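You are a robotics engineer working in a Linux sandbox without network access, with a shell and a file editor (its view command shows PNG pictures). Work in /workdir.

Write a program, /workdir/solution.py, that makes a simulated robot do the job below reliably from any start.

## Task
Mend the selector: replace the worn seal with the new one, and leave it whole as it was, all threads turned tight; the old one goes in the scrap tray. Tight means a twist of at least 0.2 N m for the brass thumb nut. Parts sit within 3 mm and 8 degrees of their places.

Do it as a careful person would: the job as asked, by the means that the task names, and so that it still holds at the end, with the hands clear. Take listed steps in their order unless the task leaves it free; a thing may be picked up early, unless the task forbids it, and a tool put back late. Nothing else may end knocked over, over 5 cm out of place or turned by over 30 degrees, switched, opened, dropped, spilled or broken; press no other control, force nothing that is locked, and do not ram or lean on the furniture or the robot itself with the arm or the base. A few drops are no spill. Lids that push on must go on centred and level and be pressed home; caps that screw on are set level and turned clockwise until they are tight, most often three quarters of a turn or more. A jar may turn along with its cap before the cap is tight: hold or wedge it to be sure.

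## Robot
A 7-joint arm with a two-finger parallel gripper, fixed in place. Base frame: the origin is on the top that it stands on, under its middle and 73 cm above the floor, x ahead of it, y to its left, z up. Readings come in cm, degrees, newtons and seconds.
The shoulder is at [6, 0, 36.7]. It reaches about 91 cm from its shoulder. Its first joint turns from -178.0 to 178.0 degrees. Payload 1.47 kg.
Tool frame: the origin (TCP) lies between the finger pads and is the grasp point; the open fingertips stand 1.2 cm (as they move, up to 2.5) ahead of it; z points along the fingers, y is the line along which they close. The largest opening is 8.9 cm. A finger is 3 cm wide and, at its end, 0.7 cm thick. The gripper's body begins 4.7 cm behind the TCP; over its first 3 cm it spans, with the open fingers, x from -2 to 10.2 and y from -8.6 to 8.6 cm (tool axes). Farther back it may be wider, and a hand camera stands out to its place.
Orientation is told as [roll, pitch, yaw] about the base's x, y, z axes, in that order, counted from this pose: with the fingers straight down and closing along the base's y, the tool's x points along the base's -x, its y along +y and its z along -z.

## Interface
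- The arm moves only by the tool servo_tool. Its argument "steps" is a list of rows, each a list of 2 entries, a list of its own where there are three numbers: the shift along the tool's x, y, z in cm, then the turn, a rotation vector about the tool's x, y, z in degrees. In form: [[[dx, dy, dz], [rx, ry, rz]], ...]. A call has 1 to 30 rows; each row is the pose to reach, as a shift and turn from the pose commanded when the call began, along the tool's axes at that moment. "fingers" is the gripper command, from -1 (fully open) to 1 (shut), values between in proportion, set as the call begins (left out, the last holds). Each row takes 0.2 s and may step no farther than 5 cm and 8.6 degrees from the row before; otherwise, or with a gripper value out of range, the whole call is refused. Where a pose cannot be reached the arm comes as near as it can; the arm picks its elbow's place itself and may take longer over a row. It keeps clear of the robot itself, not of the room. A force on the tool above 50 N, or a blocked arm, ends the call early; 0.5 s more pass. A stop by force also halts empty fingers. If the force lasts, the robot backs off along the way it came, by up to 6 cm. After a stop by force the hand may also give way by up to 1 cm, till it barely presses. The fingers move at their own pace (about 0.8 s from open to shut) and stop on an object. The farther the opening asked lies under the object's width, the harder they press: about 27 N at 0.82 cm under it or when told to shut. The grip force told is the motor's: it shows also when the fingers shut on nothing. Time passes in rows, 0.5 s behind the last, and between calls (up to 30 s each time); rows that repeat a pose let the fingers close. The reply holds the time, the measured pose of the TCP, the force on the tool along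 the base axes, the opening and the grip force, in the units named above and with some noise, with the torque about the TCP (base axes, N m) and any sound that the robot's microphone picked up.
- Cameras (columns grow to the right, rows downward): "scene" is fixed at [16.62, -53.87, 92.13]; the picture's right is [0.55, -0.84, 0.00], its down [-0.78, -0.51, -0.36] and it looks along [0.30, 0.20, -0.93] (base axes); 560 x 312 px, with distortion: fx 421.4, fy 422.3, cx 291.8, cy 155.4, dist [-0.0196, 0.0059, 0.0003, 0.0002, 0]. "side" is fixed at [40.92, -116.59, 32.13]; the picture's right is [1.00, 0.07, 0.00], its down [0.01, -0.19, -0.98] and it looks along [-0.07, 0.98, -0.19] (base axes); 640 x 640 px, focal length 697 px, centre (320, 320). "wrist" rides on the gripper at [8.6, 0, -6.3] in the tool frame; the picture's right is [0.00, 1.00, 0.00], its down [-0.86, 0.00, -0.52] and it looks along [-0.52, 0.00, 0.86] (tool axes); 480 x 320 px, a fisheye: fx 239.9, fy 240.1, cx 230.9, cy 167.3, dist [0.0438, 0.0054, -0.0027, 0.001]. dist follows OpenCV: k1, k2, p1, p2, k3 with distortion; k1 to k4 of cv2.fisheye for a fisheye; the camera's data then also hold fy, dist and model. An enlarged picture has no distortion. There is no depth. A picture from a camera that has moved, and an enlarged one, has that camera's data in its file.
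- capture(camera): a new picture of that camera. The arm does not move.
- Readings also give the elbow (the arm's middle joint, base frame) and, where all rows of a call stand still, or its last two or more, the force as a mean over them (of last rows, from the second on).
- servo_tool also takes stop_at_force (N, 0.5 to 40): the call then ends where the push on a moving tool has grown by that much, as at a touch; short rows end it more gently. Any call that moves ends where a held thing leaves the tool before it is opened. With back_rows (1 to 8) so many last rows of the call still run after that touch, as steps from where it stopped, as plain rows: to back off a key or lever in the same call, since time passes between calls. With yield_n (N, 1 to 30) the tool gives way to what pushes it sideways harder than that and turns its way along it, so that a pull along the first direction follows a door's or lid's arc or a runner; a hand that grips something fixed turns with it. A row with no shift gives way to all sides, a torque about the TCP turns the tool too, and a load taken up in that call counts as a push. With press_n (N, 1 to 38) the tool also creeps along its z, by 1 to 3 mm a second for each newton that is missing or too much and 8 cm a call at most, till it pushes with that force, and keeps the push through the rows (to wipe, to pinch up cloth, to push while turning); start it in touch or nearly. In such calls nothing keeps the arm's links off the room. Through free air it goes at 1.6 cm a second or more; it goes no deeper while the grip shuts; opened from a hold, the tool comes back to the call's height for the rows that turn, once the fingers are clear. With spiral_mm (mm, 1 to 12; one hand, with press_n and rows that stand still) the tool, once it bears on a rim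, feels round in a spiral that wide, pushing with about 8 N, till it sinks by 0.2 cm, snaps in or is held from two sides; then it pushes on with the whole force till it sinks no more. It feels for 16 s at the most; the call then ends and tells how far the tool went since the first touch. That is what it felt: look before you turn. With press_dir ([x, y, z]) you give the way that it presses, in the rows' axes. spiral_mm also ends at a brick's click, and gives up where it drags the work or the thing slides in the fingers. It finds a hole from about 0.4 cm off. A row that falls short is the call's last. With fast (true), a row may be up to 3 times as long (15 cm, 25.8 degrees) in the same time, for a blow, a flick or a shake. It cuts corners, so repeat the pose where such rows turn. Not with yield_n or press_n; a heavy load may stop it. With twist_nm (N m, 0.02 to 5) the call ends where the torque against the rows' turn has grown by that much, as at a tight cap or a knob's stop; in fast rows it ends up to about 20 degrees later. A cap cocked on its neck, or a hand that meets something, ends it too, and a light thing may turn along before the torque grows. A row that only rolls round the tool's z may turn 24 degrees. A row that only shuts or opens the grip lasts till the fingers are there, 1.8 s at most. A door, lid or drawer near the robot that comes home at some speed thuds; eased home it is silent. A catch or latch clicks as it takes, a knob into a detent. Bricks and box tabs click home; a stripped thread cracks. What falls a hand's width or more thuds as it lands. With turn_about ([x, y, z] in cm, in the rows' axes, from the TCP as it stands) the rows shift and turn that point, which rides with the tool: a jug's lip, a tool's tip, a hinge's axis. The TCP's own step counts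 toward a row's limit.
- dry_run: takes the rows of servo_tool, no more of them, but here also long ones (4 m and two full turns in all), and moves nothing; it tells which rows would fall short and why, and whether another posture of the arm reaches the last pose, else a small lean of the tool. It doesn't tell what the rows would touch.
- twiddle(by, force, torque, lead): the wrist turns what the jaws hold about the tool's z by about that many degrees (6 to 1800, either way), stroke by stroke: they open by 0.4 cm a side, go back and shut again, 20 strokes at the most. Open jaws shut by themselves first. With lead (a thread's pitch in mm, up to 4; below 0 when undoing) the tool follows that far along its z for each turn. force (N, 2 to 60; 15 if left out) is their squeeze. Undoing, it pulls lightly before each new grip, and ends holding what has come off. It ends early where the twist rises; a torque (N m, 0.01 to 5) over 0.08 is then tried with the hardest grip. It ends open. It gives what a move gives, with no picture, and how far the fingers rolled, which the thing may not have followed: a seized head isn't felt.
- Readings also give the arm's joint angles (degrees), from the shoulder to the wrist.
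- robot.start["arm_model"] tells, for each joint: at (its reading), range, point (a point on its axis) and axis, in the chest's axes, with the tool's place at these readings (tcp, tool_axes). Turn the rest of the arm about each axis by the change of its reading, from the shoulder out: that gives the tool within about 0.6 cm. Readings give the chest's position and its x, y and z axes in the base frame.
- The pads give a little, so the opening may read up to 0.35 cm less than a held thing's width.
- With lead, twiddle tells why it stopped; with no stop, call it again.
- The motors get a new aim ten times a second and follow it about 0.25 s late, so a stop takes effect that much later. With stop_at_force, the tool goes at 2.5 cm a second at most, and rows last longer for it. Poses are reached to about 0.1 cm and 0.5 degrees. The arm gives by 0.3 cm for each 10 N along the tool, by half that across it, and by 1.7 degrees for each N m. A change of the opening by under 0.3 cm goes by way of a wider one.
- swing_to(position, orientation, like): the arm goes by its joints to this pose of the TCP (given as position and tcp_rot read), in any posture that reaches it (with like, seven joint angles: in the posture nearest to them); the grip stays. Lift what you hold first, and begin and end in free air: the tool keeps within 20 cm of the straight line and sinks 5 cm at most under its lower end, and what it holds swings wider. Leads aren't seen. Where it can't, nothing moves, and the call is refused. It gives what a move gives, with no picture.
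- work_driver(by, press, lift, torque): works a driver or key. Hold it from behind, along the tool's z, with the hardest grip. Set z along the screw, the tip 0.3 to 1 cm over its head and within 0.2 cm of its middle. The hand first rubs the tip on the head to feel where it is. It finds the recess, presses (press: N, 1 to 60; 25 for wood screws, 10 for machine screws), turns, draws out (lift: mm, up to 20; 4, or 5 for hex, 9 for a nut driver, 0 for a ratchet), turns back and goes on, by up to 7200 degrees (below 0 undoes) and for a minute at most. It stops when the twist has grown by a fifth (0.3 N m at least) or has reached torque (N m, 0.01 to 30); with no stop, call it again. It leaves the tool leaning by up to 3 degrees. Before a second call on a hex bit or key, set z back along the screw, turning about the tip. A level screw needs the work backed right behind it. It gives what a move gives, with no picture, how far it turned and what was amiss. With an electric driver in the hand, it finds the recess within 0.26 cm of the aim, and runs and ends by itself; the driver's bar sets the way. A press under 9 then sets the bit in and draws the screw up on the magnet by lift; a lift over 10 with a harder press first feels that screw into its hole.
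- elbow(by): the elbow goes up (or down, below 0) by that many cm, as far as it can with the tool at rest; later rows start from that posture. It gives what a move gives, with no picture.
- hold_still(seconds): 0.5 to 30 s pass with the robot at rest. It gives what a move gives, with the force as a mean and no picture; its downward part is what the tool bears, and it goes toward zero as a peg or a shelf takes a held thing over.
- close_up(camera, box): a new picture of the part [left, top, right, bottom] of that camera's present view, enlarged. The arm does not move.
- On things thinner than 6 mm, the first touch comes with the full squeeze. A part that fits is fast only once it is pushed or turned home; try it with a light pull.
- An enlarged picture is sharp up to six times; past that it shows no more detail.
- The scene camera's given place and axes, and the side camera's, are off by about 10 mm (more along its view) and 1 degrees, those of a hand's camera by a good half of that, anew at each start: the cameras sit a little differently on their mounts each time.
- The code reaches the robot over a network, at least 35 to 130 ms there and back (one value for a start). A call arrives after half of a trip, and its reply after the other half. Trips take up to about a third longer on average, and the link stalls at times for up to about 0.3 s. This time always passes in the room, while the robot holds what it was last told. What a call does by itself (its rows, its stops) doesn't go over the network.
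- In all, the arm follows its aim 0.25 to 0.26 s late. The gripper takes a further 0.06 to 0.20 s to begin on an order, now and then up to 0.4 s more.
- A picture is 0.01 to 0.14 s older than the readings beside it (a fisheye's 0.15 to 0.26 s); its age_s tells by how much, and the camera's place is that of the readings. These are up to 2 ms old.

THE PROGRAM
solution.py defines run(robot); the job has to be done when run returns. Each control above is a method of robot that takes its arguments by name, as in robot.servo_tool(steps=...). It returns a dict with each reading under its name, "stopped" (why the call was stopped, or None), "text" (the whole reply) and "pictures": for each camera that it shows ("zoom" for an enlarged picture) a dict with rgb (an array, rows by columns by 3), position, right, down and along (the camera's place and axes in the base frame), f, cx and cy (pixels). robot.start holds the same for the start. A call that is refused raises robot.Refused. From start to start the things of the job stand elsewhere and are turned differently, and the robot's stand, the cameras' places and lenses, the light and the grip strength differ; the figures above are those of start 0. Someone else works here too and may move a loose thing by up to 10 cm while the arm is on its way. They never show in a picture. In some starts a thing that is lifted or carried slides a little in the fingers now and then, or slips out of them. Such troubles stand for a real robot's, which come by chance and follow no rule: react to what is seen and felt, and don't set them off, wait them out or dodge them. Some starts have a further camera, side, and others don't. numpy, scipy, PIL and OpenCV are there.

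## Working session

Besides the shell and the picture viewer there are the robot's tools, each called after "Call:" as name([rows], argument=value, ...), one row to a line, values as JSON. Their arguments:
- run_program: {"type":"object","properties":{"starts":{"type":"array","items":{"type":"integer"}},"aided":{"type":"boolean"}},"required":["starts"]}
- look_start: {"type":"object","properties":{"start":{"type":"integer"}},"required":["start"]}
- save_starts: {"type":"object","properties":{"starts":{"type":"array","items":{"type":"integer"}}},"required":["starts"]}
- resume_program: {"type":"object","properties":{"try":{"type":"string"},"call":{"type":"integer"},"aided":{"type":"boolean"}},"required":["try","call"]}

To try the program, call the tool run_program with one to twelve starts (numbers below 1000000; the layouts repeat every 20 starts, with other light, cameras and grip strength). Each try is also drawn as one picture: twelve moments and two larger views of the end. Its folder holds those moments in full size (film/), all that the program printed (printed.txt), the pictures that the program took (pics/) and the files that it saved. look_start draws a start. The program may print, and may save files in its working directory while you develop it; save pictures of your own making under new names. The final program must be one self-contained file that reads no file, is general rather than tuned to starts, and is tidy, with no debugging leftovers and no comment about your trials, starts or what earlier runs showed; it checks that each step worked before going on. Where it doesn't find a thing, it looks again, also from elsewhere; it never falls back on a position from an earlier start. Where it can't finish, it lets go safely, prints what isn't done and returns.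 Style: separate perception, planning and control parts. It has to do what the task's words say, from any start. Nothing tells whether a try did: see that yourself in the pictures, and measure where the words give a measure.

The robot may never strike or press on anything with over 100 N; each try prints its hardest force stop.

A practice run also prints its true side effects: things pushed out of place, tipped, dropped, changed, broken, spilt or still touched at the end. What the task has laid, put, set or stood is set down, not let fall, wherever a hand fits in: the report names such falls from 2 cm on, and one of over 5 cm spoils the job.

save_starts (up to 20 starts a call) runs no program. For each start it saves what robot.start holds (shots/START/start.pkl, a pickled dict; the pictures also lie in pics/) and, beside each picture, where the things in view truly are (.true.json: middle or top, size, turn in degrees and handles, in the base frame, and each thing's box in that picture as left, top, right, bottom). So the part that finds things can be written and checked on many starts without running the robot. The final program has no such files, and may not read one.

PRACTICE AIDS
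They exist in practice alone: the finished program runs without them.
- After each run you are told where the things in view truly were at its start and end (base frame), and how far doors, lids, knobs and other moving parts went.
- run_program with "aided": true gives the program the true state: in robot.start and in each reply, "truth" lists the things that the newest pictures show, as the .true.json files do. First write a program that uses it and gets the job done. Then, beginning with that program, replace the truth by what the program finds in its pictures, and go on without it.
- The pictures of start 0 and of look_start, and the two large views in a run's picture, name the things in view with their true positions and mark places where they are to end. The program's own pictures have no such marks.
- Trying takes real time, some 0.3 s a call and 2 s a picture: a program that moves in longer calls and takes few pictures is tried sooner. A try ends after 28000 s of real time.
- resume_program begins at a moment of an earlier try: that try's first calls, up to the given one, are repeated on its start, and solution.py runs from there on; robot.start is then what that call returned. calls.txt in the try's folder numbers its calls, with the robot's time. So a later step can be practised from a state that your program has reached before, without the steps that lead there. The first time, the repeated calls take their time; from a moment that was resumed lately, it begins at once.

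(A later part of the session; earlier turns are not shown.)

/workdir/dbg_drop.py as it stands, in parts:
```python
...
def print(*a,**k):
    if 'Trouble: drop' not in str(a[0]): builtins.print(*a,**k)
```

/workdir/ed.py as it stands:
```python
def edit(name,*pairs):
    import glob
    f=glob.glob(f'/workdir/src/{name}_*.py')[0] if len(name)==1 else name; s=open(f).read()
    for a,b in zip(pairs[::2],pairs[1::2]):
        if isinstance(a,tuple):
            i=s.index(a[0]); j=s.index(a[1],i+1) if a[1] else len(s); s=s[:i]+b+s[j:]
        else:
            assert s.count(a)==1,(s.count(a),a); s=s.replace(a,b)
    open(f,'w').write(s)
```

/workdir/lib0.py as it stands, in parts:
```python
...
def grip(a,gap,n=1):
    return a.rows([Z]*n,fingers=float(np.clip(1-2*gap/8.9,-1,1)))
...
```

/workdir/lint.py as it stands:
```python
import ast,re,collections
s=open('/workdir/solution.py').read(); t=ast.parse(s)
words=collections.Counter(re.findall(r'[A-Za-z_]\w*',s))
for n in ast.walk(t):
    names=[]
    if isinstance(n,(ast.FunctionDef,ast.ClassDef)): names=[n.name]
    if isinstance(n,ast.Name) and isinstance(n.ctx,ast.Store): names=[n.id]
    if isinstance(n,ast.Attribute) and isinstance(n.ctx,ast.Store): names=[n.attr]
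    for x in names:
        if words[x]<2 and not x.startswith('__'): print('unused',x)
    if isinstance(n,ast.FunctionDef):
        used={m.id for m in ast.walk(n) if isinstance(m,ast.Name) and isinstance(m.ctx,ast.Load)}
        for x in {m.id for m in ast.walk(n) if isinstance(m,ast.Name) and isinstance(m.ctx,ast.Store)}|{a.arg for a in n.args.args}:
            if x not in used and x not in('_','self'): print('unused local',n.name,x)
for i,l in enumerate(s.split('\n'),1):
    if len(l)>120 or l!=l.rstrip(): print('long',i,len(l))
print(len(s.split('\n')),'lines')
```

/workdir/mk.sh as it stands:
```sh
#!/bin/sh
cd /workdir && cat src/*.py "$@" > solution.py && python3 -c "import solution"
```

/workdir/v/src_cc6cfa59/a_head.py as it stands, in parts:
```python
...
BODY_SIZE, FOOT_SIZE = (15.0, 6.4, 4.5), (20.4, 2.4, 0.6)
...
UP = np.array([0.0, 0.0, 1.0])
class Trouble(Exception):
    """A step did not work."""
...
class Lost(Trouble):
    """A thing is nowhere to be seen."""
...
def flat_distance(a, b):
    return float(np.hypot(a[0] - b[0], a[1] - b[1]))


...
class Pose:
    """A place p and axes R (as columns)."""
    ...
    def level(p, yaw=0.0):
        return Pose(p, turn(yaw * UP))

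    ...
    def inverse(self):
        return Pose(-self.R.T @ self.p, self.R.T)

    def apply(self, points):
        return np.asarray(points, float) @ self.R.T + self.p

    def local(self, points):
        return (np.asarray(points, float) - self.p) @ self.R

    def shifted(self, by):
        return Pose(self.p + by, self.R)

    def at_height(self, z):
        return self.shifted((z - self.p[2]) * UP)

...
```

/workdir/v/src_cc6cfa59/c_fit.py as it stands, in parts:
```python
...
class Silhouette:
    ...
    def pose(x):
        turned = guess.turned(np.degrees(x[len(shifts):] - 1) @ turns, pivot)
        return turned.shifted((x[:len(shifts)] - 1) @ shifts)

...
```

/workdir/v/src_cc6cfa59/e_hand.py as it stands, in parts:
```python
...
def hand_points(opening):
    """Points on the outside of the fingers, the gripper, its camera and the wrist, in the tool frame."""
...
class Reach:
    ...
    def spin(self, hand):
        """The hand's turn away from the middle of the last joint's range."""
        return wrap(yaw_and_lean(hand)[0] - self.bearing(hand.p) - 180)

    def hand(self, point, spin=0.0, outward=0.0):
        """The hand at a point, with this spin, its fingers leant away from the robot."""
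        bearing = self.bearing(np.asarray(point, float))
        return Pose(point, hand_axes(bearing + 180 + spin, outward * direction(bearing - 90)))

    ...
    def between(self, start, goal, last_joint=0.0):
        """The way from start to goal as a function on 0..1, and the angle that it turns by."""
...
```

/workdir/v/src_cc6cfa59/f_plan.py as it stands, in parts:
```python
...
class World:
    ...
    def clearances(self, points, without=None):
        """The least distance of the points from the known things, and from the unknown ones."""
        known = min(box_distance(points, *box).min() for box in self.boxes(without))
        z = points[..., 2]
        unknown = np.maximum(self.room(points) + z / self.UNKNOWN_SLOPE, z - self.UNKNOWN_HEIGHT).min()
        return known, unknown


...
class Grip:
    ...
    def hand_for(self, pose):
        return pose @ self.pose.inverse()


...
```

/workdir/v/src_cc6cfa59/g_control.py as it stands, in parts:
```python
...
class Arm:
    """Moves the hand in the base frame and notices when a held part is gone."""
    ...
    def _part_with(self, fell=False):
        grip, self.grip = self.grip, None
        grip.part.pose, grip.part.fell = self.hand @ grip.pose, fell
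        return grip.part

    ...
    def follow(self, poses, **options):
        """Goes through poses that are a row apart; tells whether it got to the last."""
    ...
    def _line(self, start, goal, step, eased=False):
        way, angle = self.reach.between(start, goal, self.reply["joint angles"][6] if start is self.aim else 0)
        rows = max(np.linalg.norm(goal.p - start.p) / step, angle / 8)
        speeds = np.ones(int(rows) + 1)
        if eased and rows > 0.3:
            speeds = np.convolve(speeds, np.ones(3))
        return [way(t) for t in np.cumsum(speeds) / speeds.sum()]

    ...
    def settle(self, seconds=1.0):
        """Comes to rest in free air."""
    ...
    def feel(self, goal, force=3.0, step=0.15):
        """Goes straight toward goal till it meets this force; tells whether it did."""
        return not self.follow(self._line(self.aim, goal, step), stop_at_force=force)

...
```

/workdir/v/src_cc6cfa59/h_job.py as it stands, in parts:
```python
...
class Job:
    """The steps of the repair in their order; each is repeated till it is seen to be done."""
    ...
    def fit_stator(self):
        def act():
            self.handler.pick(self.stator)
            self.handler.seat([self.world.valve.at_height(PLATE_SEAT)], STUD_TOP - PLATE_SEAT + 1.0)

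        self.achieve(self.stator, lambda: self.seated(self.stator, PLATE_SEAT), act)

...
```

```bash
cd /workdir && python3 - <<'EOF'
from ed import edit
edit('f',('    def route(self',None),'''    def _crossings(self, start, goal, grip):
        """Stops that take the stator over the valve's edge end first, since broadside a fall rolls it over."""
        valve = self.world.valve
        near, far = sorted((start, goal), key=lambda hand: flat_distance(hand.p, valve.p))
        crosses = flat_distance(near.p, valve.p) < 3 and flat_distance(far.p, valve.p) > 7
        if not (crosses and grip and isinstance(grip.part, Stator)):
            return
        beside = np.copysign(BODY_SIZE[1] / 2 + 6, valve.local(far.p)[1])
        for yaw in (-90, 90):
            stops = [grip.hand_for(valve @ Pose.level([0, y, 0], yaw)) for y in (0, beside)]
            if all(map(self.reach.allows, stops)):
                yield stops if near is start else stops[::-1]

    def _raised(self, stops, body, part):
        """The stops, raised till these points of the tool frame keep clear on the way along them."""
        for height in np.arange(min(stop.p[2] for stop in stops), 40, 1.0):
            stops = [stop.at_height(max(stop.p[2], height)) for stop in stops]
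            poses = []
            for start, goal in zip(stops, stops[1:]):
                way, angle = self.reach.between(start, goal)
                poses += map(way, np.linspace(0, 1, int(flat_distance(start.p, goal.p) + angle / 6) + 2))
            points = np.vstack([pose.apply(body) for pose in poses])
            known, unknown = self.world.clearances(points, part)
            if points[:, 2].min() > self.CRUISE and known > 1.0 and unknown > 0.5:
                break
        return stops

    def route(self, start, goal, opening, grip):
        """Waypoints up from start, across as low as is safe, and down to goal."""
        body = hand_points(opening) if grip is None else np.vstack([hand_points(opening), grip.points])

        def cost(stops):
            swing = np.abs(np.diff([self.reach.spin(stop) for stop in stops])).sum()
            return max(stop.p[2] for stop in stops) + swing / 200 + 5 * (len(stops) == 2)

        ways = [[start, *stops, goal] for stops in ([], *self._crossings(start, goal, grip))]
        return [*min((self._raised(way, body, grip and grip.part) for way in ways), key=cost), goal]


''')
EOF
./mk.sh && python3 lint.py
cat > dbg_sd.py <<'EOF'

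def _truth(name):
    U=_S.capture(camera='scene').get('truth',[]); U=U['things'] if isinstance(U,dict) else U
    V=_S.capture(camera='wrist').get('truth',[]); V=V['things'] if isinstance(V,dict) else V
    for x in U+V:
        if x['name']==name: return '%s t%d'%(np.round(_J.world.valve.local(x['centre'])).astype(int).tolist(),x['tilt'])
_D={'arm':False}
_move=Arm.move
def _m(s,*w):
    if _D['arm'] and s.grip and isinstance(s.grip.part,Stator) and len(w)>=3 and min(flat_distance(q.p,_J.world.valve.p) for q in w)<1 and flat_distance(w[0].p,w[-1].p)>6:
        _D['arm']=False
        P=[p for a,b in zip([s.aim,*w],w) for p in s._line(a,b,1.6,eased=True)]
        ks=[i for i,p in enumerate(P[:-3]) if p.p[2]>w[1].p[2]-.5]; k=int(_D['rng'].choice(ks))
        s.follow(P[:k+1]); at=_J.world.valve.inverse()@s.aim@s.grip.pose; s._part_with(fell=True)
        s.follow(P[k+1:k+25],fingers=0.0); s.grip=None; _J.stator.pose=s.aim.shifted(-3.4*UP); _J.stator.pose.R=_J.world.valve.R
        s.feel(s.aim.at_height(25),force=20,step=1); s.settle()
        print(len(w),np.round(at.p).astype(int).tolist(),round(at.yaw),'>',_truth('stator head'),end=' ')
        raise Trouble('x')
    return _move(s,*w)
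Arm.move=_m
_off=Job.take_off_stator
def _stress(s):
    _D['rng']=np.random.default_rng(int(abs(s.arm.robot.start['position'][0])*100))
    for k in range(4):
        _D['arm']=True; _off(s); _D['arm']=True; s.fit_stator()
    raise Lost('end of test')
Job.take_off_stator=_stress
_steps=Job.steps
Job.steps=lambda s:_steps(s)[:5]
EOF
./mk.sh dbg_log.py dbg_sd.py
```

```text
unused run
1844 lines
```

Call:
run_program(starts=[49,41,55,60,66,52], aided=true)

```text
start 49: the program ran to its end; ended at 1313 s after 847 calls; force stops 0; side effects: none; picture: runs/058_start49/film.png
truly, at the start (base frame, cm): new seal middle [35.2, -48.0, 0.6], turned 88.0 degrees; stator head middle [41.4, -32.2, 8.0], turned -45.0 degrees; brass thumb nut middle [37.3, -28.1, 8.1], turned -45.0 degrees; brass thumb nut middle [45.5, -36.3, 8.1], turned -45.0 degrees; worn seal middle [41.4, -32.2, 5.9], turned -45.0 degrees; scrap tray top [61.1, -46.9, 0.4], turned -47.0 degrees
truly, at the end (base frame, cm): new seal middle [35.2, -48.0, 0.6], turned 88.0 degrees; stator head middle [21.5, -32.2, 1.5], turned 94.0 degrees; brass thumb nut middle [30.0, -35.1, 0.8], turned -63.0 degrees; brass thumb nut middle [44.2, -46.4, 0.8], turned -32.0 degrees; worn seal middle [41.4, -32.1, 5.9], turned -45.0 degrees; scrap tray top [61.1, -46.9, 0.4], turned -47.0 degrees
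5 [0, 9, 10] -90 > [1, 10, 4] t20 Trouble: x.
Trouble: the stator head is not held straight.
5 [0, 0, 10] 90 > [0, 0, 8] t0 Trouble: x.
5 [0, -6, 10] -90 > [0, -9, 4] t22 Trouble: x.
Trouble: the stator head is not held straight.
Trouble: the stator head is not held straight.
Trouble: the stator head is not held straight.
Trouble: the stator head is not held straight.
Trouble: the stator head is not held straight.
Trouble: the stator head is not held straight.
Trouble: the stator head is not held straight.
Trouble: the stator head is not held straight.
Trouble: the stator head is not held straight.
Trouble: the stator head is not held straight.
Trouble: the stator head is not held straight.
Trouble: the stator head is not held straight.
Trouble: the stator head is not held straight.
Trouble: the stator head is not held straight.
Trouble: the stator head is not held straight.
Stopped: 15 tries failed. Not done: lift the stator head off.

start 41: the program ran to its end; ended at 1224 s after 718 calls; force stops 0; side effects: none; picture: runs/058_start41/film.png
truly, at the start (base frame, cm): new seal middle [41.0, 7.1, 0.6], turned -133.0 degrees; stator head middle [67.0, 6.5, 8.0], turned 0.0 degrees; brass thumb nut middle [61.2, 6.5, 8.1], turned 0.0 degrees; brass thumb nut middle [72.8, 6.5, 8.1], turned 0.0 degrees; worn seal middle [67.0, 6.5, 5.9], turned 0.0 degrees; scrap tray top [87.3, 9.0, 0.4], turned -17.0 degrees
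truly, at the end (base frame, cm): new seal middle [41.0, 7.1, 0.6], turned -133.0 degrees; stator head middle [67.1, 6.5, 8.0], turned 180.0 degrees; brass thumb nut middle [56.0, -1.4, 0.8], turned 23.0 degrees; brass thumb nut middle [71.4, -4.1, 0.8], turned 34.0 degrees; worn seal middle [67.0, 6.5, 5.9], turned -1.0 degrees; scrap tray top [87.3, 9.0, 0.4], turned -17.0 degrees; scrap tray middle [87.3, 9.0, 1.4], turned -17.0 degrees; leaflet middle [57.4, 32.0, 13.3], turned -6.0 degrees
5 [-5, -8, 10] 82 > [-9, -10, 2] t0 Trouble: x.
5 [0, 0, 10] 45 > [0, 0, 8] t0 Trouble: x.
5 [0, -2, 10] 90 > [1, -10, 2] t30 Trouble: x.
5 [-15, -7, 10] 66 > [-16, -7, 2] t0 Trouble: x.
5 [-15, -5, 10] 62 > [-16, -5, 2] t0 Trouble: x.
5 [0, 0, 10] 83 > [0, 0, 8] t0 Trouble: x.
5 [-18, -4, 10] 57 > [-19, -4, 2] t0 Trouble: x.
5 [0, -1, 10] 90 > [0, -1, 8] t0 Trouble: x.
Stopped: end of test. Not done: lift the stator head off.

start 55: the program ran to its end; ended at 1380 s after 788 calls; force stops 0; side effects: none; picture: runs/058_start55/film.png
truly, at the start (base frame, cm): new seal middle [60.6, -22.8, 0.6], turned 1.0 degrees; stator head middle [52.0, -35.7, 8.0], turned -45.0 degrees; brass thumb nut middle [47.9, -31.6, 8.1], turned -45.0 degrees; brass thumb nut middle [56.1, -39.8, 8.1], turned -45.0 degrees; worn seal middle [52.0, -35.7, 5.9], turned -45.0 degrees; scrap tray top [67.2, -43.9, 0.4], turned -141.0 degrees; leaflet middle [74.2, -12.4, 13.3], turned -44.0 degrees; pipette tip middle [25.8, 10.3, 3.0], turned -45.0 degrees; reagent tube middle [28.6, 13.1, 3.2], turned -45.0 degrees; reagent tube middle [31.5, 15.9, 3.2], turned -45.0 degrees; pipette tip middle [23.0, 7.4, 3.0], turned -45.0 degrees; filter cartridge middle [34.3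, 18.7, 3.5], turned -45.0 degrees; filter cartridge middle [37.1, 21.6, 3.5], turned -45.0 degrees; filter module middle [23.8, 19.7, 2.1], turned -42.0 degrees
truly, at the end (base frame, cm): new seal middle [60.9, -22.1, 0.6], turned 1.0 degrees; stator head middle [52.0, -35.8, 8.0], turned -45.0 degrees; brass thumb nut middle [37.8, -32.9, 0.8], turned -39.0 degrees; brass thumb nut middle [47.7, -47.3, 1.2], turned -35.0 degrees; worn seal middle [52.0, -35.7, 5.9], turned -45.0 degrees; scrap tray top [67.2, -43.9, 0.4], turned -141.0 degrees; scrap tray middle [67.2, -43.9, 1.4], turned -141.0 degrees; leaflet middle [74.2, -12.4, 13.3], turned -44.0 degrees
5 [0, 1, 10] 90 > [0, 1, 8] t0 Trouble: x.
5 [0, 5, 10] 90 > [-4, 11, 2] t0 Trouble: x.
5 [0, 6, 10] 90 > [0, 10, 4] t19 Trouble: x.
5 [0, 0, 10] 30 > [0, 0, 8] t0 Trouble: x.
5 [0, 0, 10] 52 > [0, 0, 8] t0 Trouble: x.
5 [0, 0, 10] 15 > [-1, -14, 2] t0 Trouble: x.
5 [-6, 7, 10] 79 > [-8, 7, 2] t0 Trouble: x.
5 [0, 0, 10] 75 > [0, 0, 8] t0 Trouble: x.
Stopped: end of test. Not done: lift the stator head off.

start 60: the program ran to its end; ended at 1254 s after 779 calls; force stops 0; side effects: none; picture: runs/058_start60/film.png
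truly, at the start (base frame, cm): new seal middle [27.9, -24.9, 0.6], turned 105.0 degrees; stator head middle [44.9, -35.7, 8.0], turned -45.0 degrees; brass thumb nut middle [40.8, -31.6, 8.1], turned -45.0 degrees; brass thumb nut middle [49.0, -39.8, 8.1], turned -45.0 degrees; worn seal middle [44.9, -35.7, 5.9], turned -45.0 degrees; scrap tray top [53.5, -49.3, 0.4], turned -7.0 degrees
truly, at the end (base frame, cm): new seal middle [27.9, -24.9, 0.6], turned 105.0 degrees; stator head middle [45.0, -35.8, 8.0], turned -45.0 degrees; brass thumb nut middle [30.8, -32.9, 0.8], turned -33.0 degrees; brass thumb nut middle [42.0, -47.0, 0.8], turned -3.0 degrees; worn seal middle [44.9, -35.7, 5.9], turned -43.0 degrees; scrap tray top [53.5, -49.3, 0.4], turned -7.0 degrees; scrap tray middle [53.5, -49.3, 1.4], turned -7.0 degrees; leaflet middle [65.3, -19.6, 13.3], turned -54.0 degrees
5 [0, 0, 10] -82 > [0, 0, 8] t0 Trouble: x.
5 [-16, 8, 10] -5 > [-16, 8, 1] t0 Trouble: x.
5 [0, 0, 10] -53 > [0, 0, 8] t0 Trouble: x.
5 [0, 0, 10] 45 > [0, 0, 8] t0 Trouble: x.
5 [0, 9, 10] -90 > [0, 10, 4] t20 Trouble: x.
Trouble: the stator head is not held straight.
5 [-22, 6, 10] 159 > [-22, 6, 1] t0 Trouble: x.
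5 [-4, 10, 10] -42 > [-5, 10, 1] t0 Trouble: x.
5 [0, 0, 10] -15 > [0, 0, 10] t0 Trouble: x.
Stopped: end of test. Not done: lift the stator head off.

start 66: the program ran to its end; ended at 1134 s after 680 calls; force stops 0; side effects: none; picture: runs/058_start66/film.png
truly, at the start (base frame, cm): new seal middle [24.9, -21.8, 0.6], turned 58.0 degrees; stator head middle [41.4, -25.1, 8.0], turned -45.0 degrees; brass thumb nut middle [37.3, -21.0, 8.1], turned -45.0 degrees; brass thumb nut middle [45.5, -29.2, 8.1], turned -45.0 degrees; worn seal middle [41.4, -25.1, 5.9], turned -45.0 degrees; scrap tray top [58.7, -36.2, 0.4], turned -55.0 degrees; leaflet middle [56.7, -8.3, 13.3], turned -48.0 degrees; scrap tray middle [58.7, -36.2, 1.4], turned -55.0 degrees
truly, at the end (base frame, cm): new seal middle [24.9, -21.8, 0.6], turned 58.0 degrees; stator head middle [30.7, -27.7, 1.9], turned -129.0 degrees; brass thumb nut middle [30.1, -30.5, 1.0], turned -67.0 degrees; brass thumb nut middle [44.1, -39.3, 0.8], turned -40.0 degrees; worn seal middle [41.4, -25.1, 5.9], turned -44.0 degrees; scrap tray top [58.7, -36.2, 0.4], turned -55.0 degrees; leaflet middle [59.1, -7.0, 13.3], turned -41.0 degrees; scrap tray middle [58.7, -36.2, 1.4], turned -55.0 degrees
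5 [7, -15, 10] -24 > [7, -15, 2] t0 Trouble: x.
5 [7, -15, 10] -20 > [7, -16, 2] t0 Trouble: x.
5 [0, 0, 10] -15 > [0, 0, 10] t0 Trouble: x.
5 [6, -14, 10] 23 > [6, -15, 2] t0 Trouble: x.
5 [0, -3, 10] -90 > [-6, -9, 2] t160 Trouble: x.
Trouble: a move fell short (out of reach).
Trouble: a move fell short (out of reach).
Trouble: a move fell short (out of reach).
Trouble: a move fell short (out of reach).
Trouble: a move fell short (out of reach).
Trouble: a move fell short (out of reach).
Trouble: a move fell short (out of reach).
Trouble: a move fell short (out of reach).
Stopped: the stator head was not found. Not done: lift the stator head off.

start 52: the program ran to its end; ended at 1059 s after 655 calls; force stops 0; side effects: none; picture: runs/058_start52/film.png
truly, at the start (base frame, cm): new seal middle [16.3, -25.8, 0.6], turned -172.0 degrees; stator head middle [34.3, -25.1, 8.0], turned -45.0 degrees; brass thumb nut middle [30.2, -21.0, 8.1], turned -45.0 degrees; brass thumb nut middle [38.4, -29.2, 8.1], turned -45.0 degrees; worn seal middle [34.3, -25.1, 5.9], turned -45.0 degrees; scrap tray top [45.0, -38.9, 0.4], turned 75.0 degrees; scrap tray middle [45.0, -38.9, 1.4], turned 75.0 degrees
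truly, at the end (base frame, cm): new seal middle [16.3, -25.8, 0.6], turned -172.0 degrees; stator head middle [34.3, -25.1, 8.0], turned -45.0 degrees; brass thumb nut middle [27.2, -32.2, 0.8], turned -4.0 degrees; brass thumb nut middle [32.9, -37.9, 0.8], turned -2.0 degrees; worn seal middle [34.3, -25.1, 5.9], turned -45.0 degrees; scrap tray top [45.0, -38.9, 0.4], turned 75.0 degrees; scrap tray middle [45.0, -38.9, 1.4], turned 75.0 degrees; leaflet middle [59.2, -3.3, 13.3], turned -55.0 degrees
5 [-2, 10, 10] -11 > [-2, 10, 2] t0 Trouble: x.
5 [-1, 10, 10] -38 > [-2, 10, 2] t0 Trouble: x.
5 [-2, 10, 10] -6 > [-2, 10, 2] t0 Trouble: x.
5 [0, 0, 10] -68 > [0, 0, 8] t0 Trouble: x.
5 [0, 0, 10] 0 > [0, 0, 8] t0 Trouble: x.
5 [0, 0, 10] -15 > [0, 0, 10] t0 Trouble: x.
5 [-2, 10, 10] -3 > [-2, 10, 2] t0 Trouble: x.
5 [0, 0, 10] -90 > [0, 0, 8] t0 Trouble: x.
Stopped: end of test. Not done: lift the stator head off.
```

```bash
cd /workdir && ls && ls runs | tail -20 && cat mk.sh && cat lg.sh ll.sh lo.sh && wc -l src/*
```

```text
cal.pkl
dbg_a.py
dbg_base.py
dbg_drop.py
dbg_flip.py
dbg_gather.py
dbg_log.py
dbg_sd.py
dbg_t.py
depth.py
dev.py
e1.py
ed.py
ld.sh
lg.sh
lib0.py
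lint.py
ll.sh
lo.sh
mk.sh
mont.py
pics
runs
shots
solution.py
src
start0
strokes.py
t1.py
t2.py
t3.py
t_cal.py
t_coarse.py
t_col.py
t_grasp.py
t_loc.py
t_plan.py
v
vm.py
vn.py
056_start74
056_start75
056_start76
056_start77
056_start78
056_start79
057_start42
057_start49
057_start55
057_start60
057_start63
057_start66
057_start67
057_start77
058_start41
058_start49
058_start52
058_start55
058_start60
058_start66
#!/bin/sh
cd /workdir && cat src/*.py "$@" > solution.py && python3 -c "import solution"
#!/bin/sh
# lg.sh run pattern
grep -v '    \. ' /workdir/runs/$1/log.txt | grep -E "$2" | sed -E 's/ +/ /g; s/\[ /[/g; s/ cpu 0\.[0-9]//; s/ function//; s/Silhouette/Sil/g; s/ tilt 0.0//g' | cut -c1-${3:-170}
#!/bin/sh
# ll.sh run from to
awk -v a=$2 -v b=$3 '$1>=a && $1<=b' /workdir/runs/$1/log.txt | sed -E 's/-?0\.0([],])/0\1/g; s/, /,/g; s/ +/ /g; s/\[ /[/g; s/ cpu 0\.[0-9]//; s/ function//; s/Silhouette/Sil/g; s/ tilt 0.0//g; s/; the commanded pose is now the measured one//; s/ \{\}//; s/stopped in //' | cut -c1-${4:-200}
#!/bin/sh
# lo.sh run from [n]: compact log
/workdir/lg.sh $1 'locate \[|confirm|grasp|parking|_touch|fit d|RAISED|DROP' 330 | awk -v a=$2 '$1>=a' | sed -E 's/grasp \[.*\] ->/grasp/; s/parking \[.*\] ->/parking/; s/confirm \[.*\] ->/confirm/; s/ shown.*//; s/_touch_down .*->/touch/; s/^([0-9]+) [0-9.]+/\1/; s/([0-9]\.[0-9]{2})[0-9]/\1/g' | head -${3:-40} | cut -c1-120
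  149 src/a_head.py
  153 src/b_view.py
  185 src/c_fit.py
  165 src/d_parts.py
  103 src/e_hand.py
  283 src/f_plan.py
  199 src/g_control.py
  606 src/h_job.py
 1843 total
```

```bash
cd /workdir && cat src/a_head.py src/f_plan.py
```

```text
"""Replace the worn seal of the selector valve.

The program has four parts: perception (pictures to poses), planning (poses to
grasps, places and paths), control (moves of the arm) and the job, which runs
the steps and checks each one. Lengths are in cm, angles in degrees.
"""
from dataclasses import dataclass
from itertools import combinations, product

import cv2
import numpy as np
from scipy import ndimage
from scipy.optimize import least_squares
from scipy.spatial.transform import Rotation

# ============================================================================
# Sizes of the things. A part's frame is in the middle of its underside.
# ============================================================================

BODY_SIZE, FOOT_SIZE = (15.0, 6.4, 4.5), (20.4, 2.4, 0.6)
STUD_X, STUD_TOP, STUD_WIDTH, POST_WIDTH = 5.8, 8.35, 0.6, 1.4
ROTOR_WIDTH, ROTOR_TOP, KEY_TOP = 4.0, 5.3, 6.1
PLATE_SEAT, NUT_SEAT = 6.5, 7.3
THREAD_PITCH, THREAD_LENGTH = 0.1, 0.62
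PLATE_ROCK = 95.0          # how much farther a nut turns while the plate's other end is free to rise
PROOF_TORQUES = (0.25, 0.23, 0.21, 0.2, 0.2)    # N m; a weak grip slips at the higher ones

NUT_RADIUS, NUT_HEIGHT = 1.26, 1.55
COLLAR_RADIUS, COLLAR_HEIGHT = 0.75, 0.5
SEAL_RADIUS, SEAL_HEIGHT = 1.6, 1.2
GROOVE_LENGTH, GROOVE_OFFSET = 1.12, 1.055
PLATE_SIZE = (14.4, 4.0, 0.8)
BOSS_RADIUS, BOSS_TOP, STATOR_HEIGHT, PORT_CIRCLE = 1.8, 2.4, 3.0, 1.1
TRAY_SIZE, TRAY_WALL, TRAY_FLOOR = (11.0, 9.0, 2.8), 0.5, 0.4

UP = np.array([0.0, 0.0, 1.0])


class Trouble(Exception):
    """A step did not work."""


class Blocked(Trouble):
    """The hand met something that was not known to be there."""


class BadGrip(Trouble):
    """The held part has to be set down and taken anew."""


class Lost(Trouble):
    """A thing is nowhere to be seen."""


# ============================================================================
# Geometry
# ============================================================================

def wrap(angle, period=360.0):
    return (angle + period / 2) % period - period / 2


def unit(vectors):
    vectors = np.asarray(vectors, float)
    return vectors / np.maximum(np.linalg.norm(vectors, axis=-1, keepdims=True), 1e-12)


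def heading(vector):
    return float(np.degrees(np.arctan2(vector[1], vector[0])))


def direction(angle):
    return np.array([np.cos(np.radians(angle)), np.sin(np.radians(angle)), 0.0])


def turn(vector):
    return Rotation.from_rotvec(np.array(vector, float), degrees=True).as_matrix()


def turn_vector(matrix):
    return Rotation.from_matrix(matrix).as_rotvec(degrees=True)


def turn_between(a, b):
    """The shortest rotation vector that takes unit vector a to b."""
    axis = np.cross(a, b)
    angle = np.degrees(np.arctan2(np.linalg.norm(axis), np.dot(a, b)))
    return angle * unit(axis if np.linalg.norm(axis) > 1e-9 else np.cross(a, [1.0, 0.0, 0.0]))


def flat_distance(a, b):
    return float(np.hypot(a[0] - b[0], a[1] - b[1]))


def ring(radius, heights, count=36):
    angles = np.arange(count) * 2 * np.pi / count
    return np.array([[radius * np.cos(a), radius * np.sin(a), z] for z in heights for a in angles])


def lattice(xs, ys, zs):
    return np.array([[x, y, z] for x in xs for y in ys for z in zs], float)


class Pose:
    """A place p and axes R (as columns)."""

    def __init__(self, p=(0, 0, 0), R=None):
        self.p = np.array(p, float)
        self.R = np.eye(3) if R is None else np.array(R, float)

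    @staticmethod
    def level(p, yaw=0.0):
        return Pose(p, turn(yaw * UP))

    def __matmul__(self, other):
        return Pose(self.apply(other.p), self.R @ other.R)

    def inverse(self):
        return Pose(-self.R.T @ self.p, self.R.T)

    def apply(self, points):
        return np.asarray(points, float) @ self.R.T + self.p

    def local(self, points):
        return (np.asarray(points, float) - self.p) @ self.R

    def shifted(self, by):
        return Pose(self.p + by, self.R)

    def at_height(self, z):
        return self.shifted((z - self.p[2]) * UP)

    def turned(self, vector, about):
        R = turn(vector)
        return Pose(about + R @ (self.p - about), R @ self.R)

    @property
    def axis(self):
        return self.R[:, 2]

    @property
    def yaw(self):
        return heading(self.R[:, 0])

    @property
    def tilt(self):
        return float(np.degrees(np.arccos(np.clip(self.R[2, 2], -1, 1))))


def box_distance(points, pose, size):
    """Signed distances of points from a box that stands on the origin of pose."""
    half = np.array(size) / 2
    beyond = np.abs(pose.local(points) - half[2] * UP) - half
    return np.linalg.norm(np.maximum(beyond, 0), axis=-1) + np.minimum(beyond.max(axis=-1), 0)


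class World:
    """The valve, the loose things and a map of the table; whatever else is there counts as tall."""
    CELL, EXTENT = 0.5, 50.0
    UNKNOWN_SLOPE, UNKNOWN_HEIGHT = 2.5, 28.0
    ROBOT_STAND = (34.0, 34.0, 12.0)

    def __init__(self, valve, things):
        self.valve, self.things = valve, things
        self.studs = [valve.apply([x, 0, 0]) for x in (-STUD_X, STUD_X)]
        steps = np.arange(-self.EXTENT, self.EXTENT + self.CELL / 2, self.CELL)
        self.cells = valve.apply(lattice(steps, steps, [0])).reshape(len(steps), len(steps), 3)
        self.seen_bare, self.explained = np.zeros((2, len(steps), len(steps)), bool)
        self.bare_map = self.room_map = None

    def map_table(self, views):
        """Adds the bare table in these pictures, and what the known things cover, to the map."""
        for view in views:
            self.seen_bare |= view.sample(table_mask(view, self.valve), self.cells, 0) > 0
        self.explained |= np.min([box_distance(self.cells, *box) for box in self.boxes()], axis=0) < 1.0
        unknown = ndimage.binary_opening(~(self.seen_bare | self.explained), disc(6 / self.CELL), border_value=1)
        depth = ndimage.distance_transform_edt
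        self.bare_map = depth(ndimage.binary_closing(self.seen_bare)) * self.CELL
        self.room_map = (depth(~unknown) - depth(unknown)) * self.CELL

    def _look_up(self, grid, points):
        cells = np.rint((self.valve.local(points)[..., :2] + self.EXTENT) / self.CELL).astype(int)
        cells = np.clip(cells, 0, len(grid) - 1)
        return grid[cells[..., 0], cells[..., 1]]

    def bare(self, points):
        """How far the table was seen bare round the points."""
        return self._look_up(self.bare_map, points)

    def room(self, points):
        """How far the points are, in plan, from the table's edge and from unknown things."""
        return self._look_up(self.room_map, points)

    def boxes(self, without=None):
        """Poses and sizes of boxes that hold the known things."""
        boxes = [(Pose(), self.ROBOT_STAND), (self.valve, BODY_SIZE), (self.valve, FOOT_SIZE),
                 (self.valve, (ROTOR_WIDTH, ROTOR_WIDTH, ROTOR_TOP))]
        boxes += [(Pose(stud, self.valve.R), (width, width, top)) for stud in self.studs
                  for width, top in ((POST_WIDTH, PLATE_SEAT), (STUD_WIDTH, STUD_TOP))]
        for thing in self.things:
            if thing is not without and thing.pose is not None:
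                boxes += [(thing.pose @ Pose(place), size) for place, size in thing.boxes]
        return boxes

    def ground(self, point, without=None):
        """Height of the highest broad surface under a point."""
        tops = [pose.p[2] + size[2] for pose, size in self.boxes(without)
                if min(size[:2]) > 2.5 and box_distance(point, pose.at_height(point[2]), size) < 0.5]
        return max([top for top in tops if top < point[2]], default=0.0)

    def gap_under(self, part, pose):
        """How far over what bears it a part would be in this pose; a stud bears a nut at any height."""
        if pose.tilt < 1 and any(flat_distance(pose.p, stud) < 0.3 for stud in self.studs):
            return 0.0
        return pose.apply(part.points)[:, 2].min() - self.ground(pose.apply(part.size[2] / 2 * UP), part)

    def clearances(self, points, without=None):
        """The least distance of the points from the known things, and from the unknown ones."""
        known = min(box_distance(points, *box).min() for box in self.boxes(without))
        z = points[..., 2]
        unknown = np.maximum(self.room(points) + z / self.UNKNOWN_SLOPE, z - self.UNKNOWN_HEIGHT).min()
        return known, unknown


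@dataclass
class Grip:
    """A held part, the fingers' opening, its pose in the tool frame, and the pose that a picture then gave."""
    part: Part
    opening: float
    pose: Pose
    shown: Pose = None

    @property
    def slant(self):
        """The angle between the part's axis and the fingers."""
        return 180 - self.pose.tilt

    @property
    def overlap(self):
        """How much of the part's waist lies between the fingers."""
        width, _, top = self.part.waist
        return fingertip(width) - self.pose.apply(top * UP)[2]

    @property
    def points(self):
        return self.pose.apply(self.part.points)

    def hand_for(self, pose):
        return pose @ self.pose.inverse()


class Planner:
    """Chooses poses of the hand that the arm reaches and that keep clear of everything."""
    CRUISE = 3.8

    def __init__(self, reach, world):
        self.reach, self.world = reach, world

    def _best(self, options, opening, part, what):
        """Of (cost, poses of the hand) the poses with the least cost and the most room."""
        body = hand_points(opening)
        best, least = None, np.inf
        for cost, hands in sorted(options, key=lambda option: option[0]):
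            if cost >= least:
                break
            if not all(self.reach.allows(hand) and self.reach.allows(hand.shifted(6 * UP)) for hand in hands):
                continue
            points = np.array([hand.apply(body) for hand in hands])
            if points[:, body[:, 2] < -2, 2].min() < 1.2:
                continue
            known, unknown = self.world.clearances(points, part)
            cramp = max(7 - min(map(self.reach.elbow_room, hands)), 0)
            cost += 4 * max(1.0 - known, 0) + 1.5 * max(1.5 - unknown, 0) + 0.6 * cramp
            if known > 0.1 and unknown > -2 and cost < least:
                best, least = hands, cost
        if best is None:
            raise Trouble(f"there is no room to {what}")
        return best

    def _effort(self, hand, now):
        """A small cost for turning the wrist, and a large one for ending near its limits."""
        spin = self.reach.spin(hand)
        return abs(spin - self.reach.spin(now)) / 900 + abs(spin) / 600 + max(abs(spin) - 100, 0) / 20

    def lookouts(self, point, spin, opening, part):
        """Two poses, with about this spin, from which the camera sees a point from above and aslant."""
        options = []
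        for trial, outward, distance in product(range(-135, 136, 15), (0, 20, 35), (9, 12, 16, 22)):
            hand = self.reach.hand(point, trial, outward)
            hands = [hand @ Pose([x, 0, -distance]) for x in (-7, 1)]
            sight_lines = np.array([np.linspace(point, hand.apply(CAMERA_PLACE), 12)[2:] for hand in hands])
            hidden = max(1.8 - self.world.clearances(sight_lines, part)[0], 0)
            options.append((abs(trial - spin) / 60 + outward / 15 + distance / 6 + 3 * hidden, hands))
        return self._best(options, opening, part, f"look at the {part.name}")

    @staticmethod
    def _holds(part, lean):
        """Costs, offsets across the fingers and depths with which a leaning hand may hold the waist."""
        _, low, high = part.waist
        under = part.pose.apply([part.ledge * UP] if part.ledge else part.points)[:, 2].min()
        room = part.pose.apply((low + high) / 2 * UP)[2] - under - TIP_CLEARANCE
        aside, depth = 0.0, min(room, 1.0)
        if part.ledge:
            return [(0, aside, depth)]
        if lean:
            # One corner of a leaning finger comes lowest: hold the part near that corner.
            sin, cos = np.sin(np.radians(lean)), np.cos(np.radians(lean))
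            depth = min(0.55, room / (sin + cos))
            aside = max(HALF_FINGER - (room - depth * cos) / sin, 0.0)
        # In a cramped spot, the fingers' edges or very tips have to do.
        return [(0, aside, depth), (8, max(aside, 1.15), depth), (9, aside, 0.2), (12, max(aside, 1.3), 0.2)]

    def grasp(self, part, now):
        """The hand round the part's waist, as nearly along the part's axis as there is room for."""
        width, low, high = part.waist
        middle = part.pose.apply((low + high) / 2 * UP)
        first_yaw = heading(part.pose.axis) if part.toppled else self.reach.bearing(middle)
        options = []
        for lean in {0, 10, 20, 30, 40, 50, min(round(part.pose.tilt), MAX_LEAN)}:
            for yaw, side in product(range(0, 360, 10), (-1, 1)):
                askew = part.toppled and yaw % 180 != 0
                if askew and lean:
                    continue
                axes = hand_axes(first_yaw + yaw) @ turn([0, side * lean, 0])
                slant = np.linalg.norm(turn_between(-axes[:, 2], part.pose.axis))
                cost = slant / 8 + 25 * askew + self._effort(Pose(middle, axes), now)
                options += [(cost + extra, [Pose(middle, axes) @ Pose([side * aside, 0, depth - fingertip(width)])])
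                            for extra, aside, depth in self._holds(part, lean)]
        return self._best(options, width + JAW_PLAY, part, f"grasp the {part.name}")[0]

    def _resting(self, grip, place, axes):
        """The hand with these axes whose part is over a place, and part or fingers just touch down."""
        hand = Pose(place, axes)
        hand = hand.shifted(place - (hand @ grip.pose).apply(grip.part.size[2] / 2 * UP))
        tips = lattice((-HALF_FINGER, HALF_FINGER), [0], [fingertip(grip.part.waist[0])])
        return hand.shifted((place[2] - hand.apply(np.vstack([grip.points, tips]))[:, 2].min()) * UP)

    def _stances(self, grip):
        """Costs and poses of the hand that stand the part on the origin: upright, on edge, or else anyhow.

        A part on edge is taken up again by a leaning hand, whose pose is added so that it gets room too.
        """
        origin = np.zeros(3)
        for yaw in np.arange(0, 360, 30) + self.world.valve.yaw:
            axes = hand_axes(yaw)
            top = axes @ grip.pose.axis
            righting = turn_between(top, UP)
            leaning = Pose(1.5 * UP, hand_axes(heading(top), -MAX_LEAN * unit(righting))) @ Pose(-2 * UP)
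            for tilt in (0, 15, 25, 90, 100, 108):
                if tilt % 90 == 0 or grip.slant > tilt + 10:
                    hand = self._resting(grip, origin, turn(righting - tilt * unit(righting)) @ axes)
                    if tilt < 90 or grip.slant > 45:
                        yield tilt / 8, [hand] if tilt < 90 else [hand, leaning]
            yield 25, [self._resting(grip, origin, axes)]

    def parking(self, grip, now):
        """The hand that sets the held part down on bare table nearby, well away from the rest."""
        world, part = self.world, grip.part
        places = world.valve.apply(lattice(range(-28, 15, 2), range(-20, 21, 2), [0]))
        places = places[(world.bare(places) > 2.5) & (world.room(places) > 5)]
        options = []
        for cost, hands in self._stances(grip):
            feet = places[:, None] + hands[0].apply(grip.points) * [1, 1, 0]
            apart = np.min([box_distance(feet, pose.at_height(0), size).min(axis=1)
                            for pose, size in world.boxes(part)], axis=0)
            bare, room = world.bare(feet).min(axis=1), world.room(feet).min(axis=1)
            costs = cost + 0.8 * np.maximum(4.5 - apart, 0) + 0.25 * np.maximum(12 - room, 0)
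            for index in np.flatnonzero((apart > 1.5) & (bare > 0.5)):
                there = [hand.shifted(places[index]) for hand in hands]
                strain = max(6 - self.reach.slack(there[0]), 16 - self.reach.elbow_room(there[0]), 0)
                way = flat_distance(there[0].p, now.p) / 12 + self._effort(there[0], now)
                options.append((costs[index] + way + 0.3 * strain, there))
        return self._best(options, part.waist[0] + RELEASE_PLAY, part, f"set the {part.name} down")[0]

    def scrapping(self, grip, tray, now):
        """The hand that holds the part just over the tray's floor, leaning out no more than it must."""
        options = []
        for place in tray.pose.apply(lattice((-2, -1, 0, 1, 2), (-1, 0, 1), [TRAY_FLOOR])):
            for spin, outward in product(range(-135, 136, 15), range(0, 51, 10)):
                hand = self.reach.hand(place, spin, outward)
                sideways = abs(hand.R[2, 1])
                if sideways < 0.2:
                    hand = self._resting(grip, place, hand.R)
                    cost = outward / 15 + 5 * sideways + flat_distance(place, tray.pose.p) / 3
                    cost += self._effort(hand, now)
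                    options += [(cost + 10 * gap, [hand.shifted(gap * UP)]) for gap in (0.5, 1.2)]
        return self._best(options, grip.part.waist[0] + RELEASE_PLAY, grip.part, "reach into the tray")[0]

    def seating(self, grip, seats, now):
        """The hand that holds the part in the handiest of these equivalent poses."""
        hands = [hand for hand in map(grip.hand_for, seats) if self.reach.allows(hand)]
        return min(hands, key=lambda hand: self._effort(hand, now), default=None)

    def _crossings(self, start, goal, grip):
        """Stops that take the stator over the valve's edge end first, since broadside a fall rolls it over."""
        valve = self.world.valve
        near, far = sorted((start, goal), key=lambda hand: flat_distance(hand.p, valve.p))
        crosses = flat_distance(near.p, valve.p) < 3 and flat_distance(far.p, valve.p) > 7
        if not (crosses and grip and isinstance(grip.part, Stator)):
            return
        beside = np.copysign(BODY_SIZE[1] / 2 + 6, valve.local(far.p)[1])
        for yaw in (-90, 90):
            stops = [grip.hand_for(valve @ Pose.level([0, y, 0], yaw)) for y in (0, beside)]
            if all(map(self.reach.allows, stops)):
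                yield stops if near is start else stops[::-1]

    def _raised(self, stops, body, part):
        """The stops, raised till these points of the tool frame keep clear on the way along them."""
        for height in np.arange(min(stop.p[2] for stop in stops), 40, 1.0):
            stops = [stop.at_height(max(stop.p[2], height)) for stop in stops]
            poses = []
            for start, goal in zip(stops, stops[1:]):
                way, angle = self.reach.between(start, goal)
                poses += map(way, np.linspace(0, 1, int(flat_distance(start.p, goal.p) + angle / 6) + 2))
            points = np.vstack([pose.apply(body) for pose in poses])
            known, unknown = self.world.clearances(points, part)
            if points[:, 2].min() > self.CRUISE and known > 1.0 and unknown > 0.5:
                break
        return stops

    def route(self, start, goal, opening, grip):
        """Waypoints up from start, across as low as is safe, and down to goal."""
        body = hand_points(opening) if grip is None else np.vstack([hand_points(opening), grip.points])

        def cost(stops):
            swing = np.abs(np.diff([self.reach.spin(stop) for stop in stops])).sum()
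            return max(stop.p[2] for stop in stops) + swing / 200 + 5 * (len(stops) == 2)

        ways = [[start, *stops, goal] for stops in ([], *self._crossings(start, goal, grip))]
        return [*min((self._raised(way, body, grip and grip.part) for way in ways), key=cost), goal]
```

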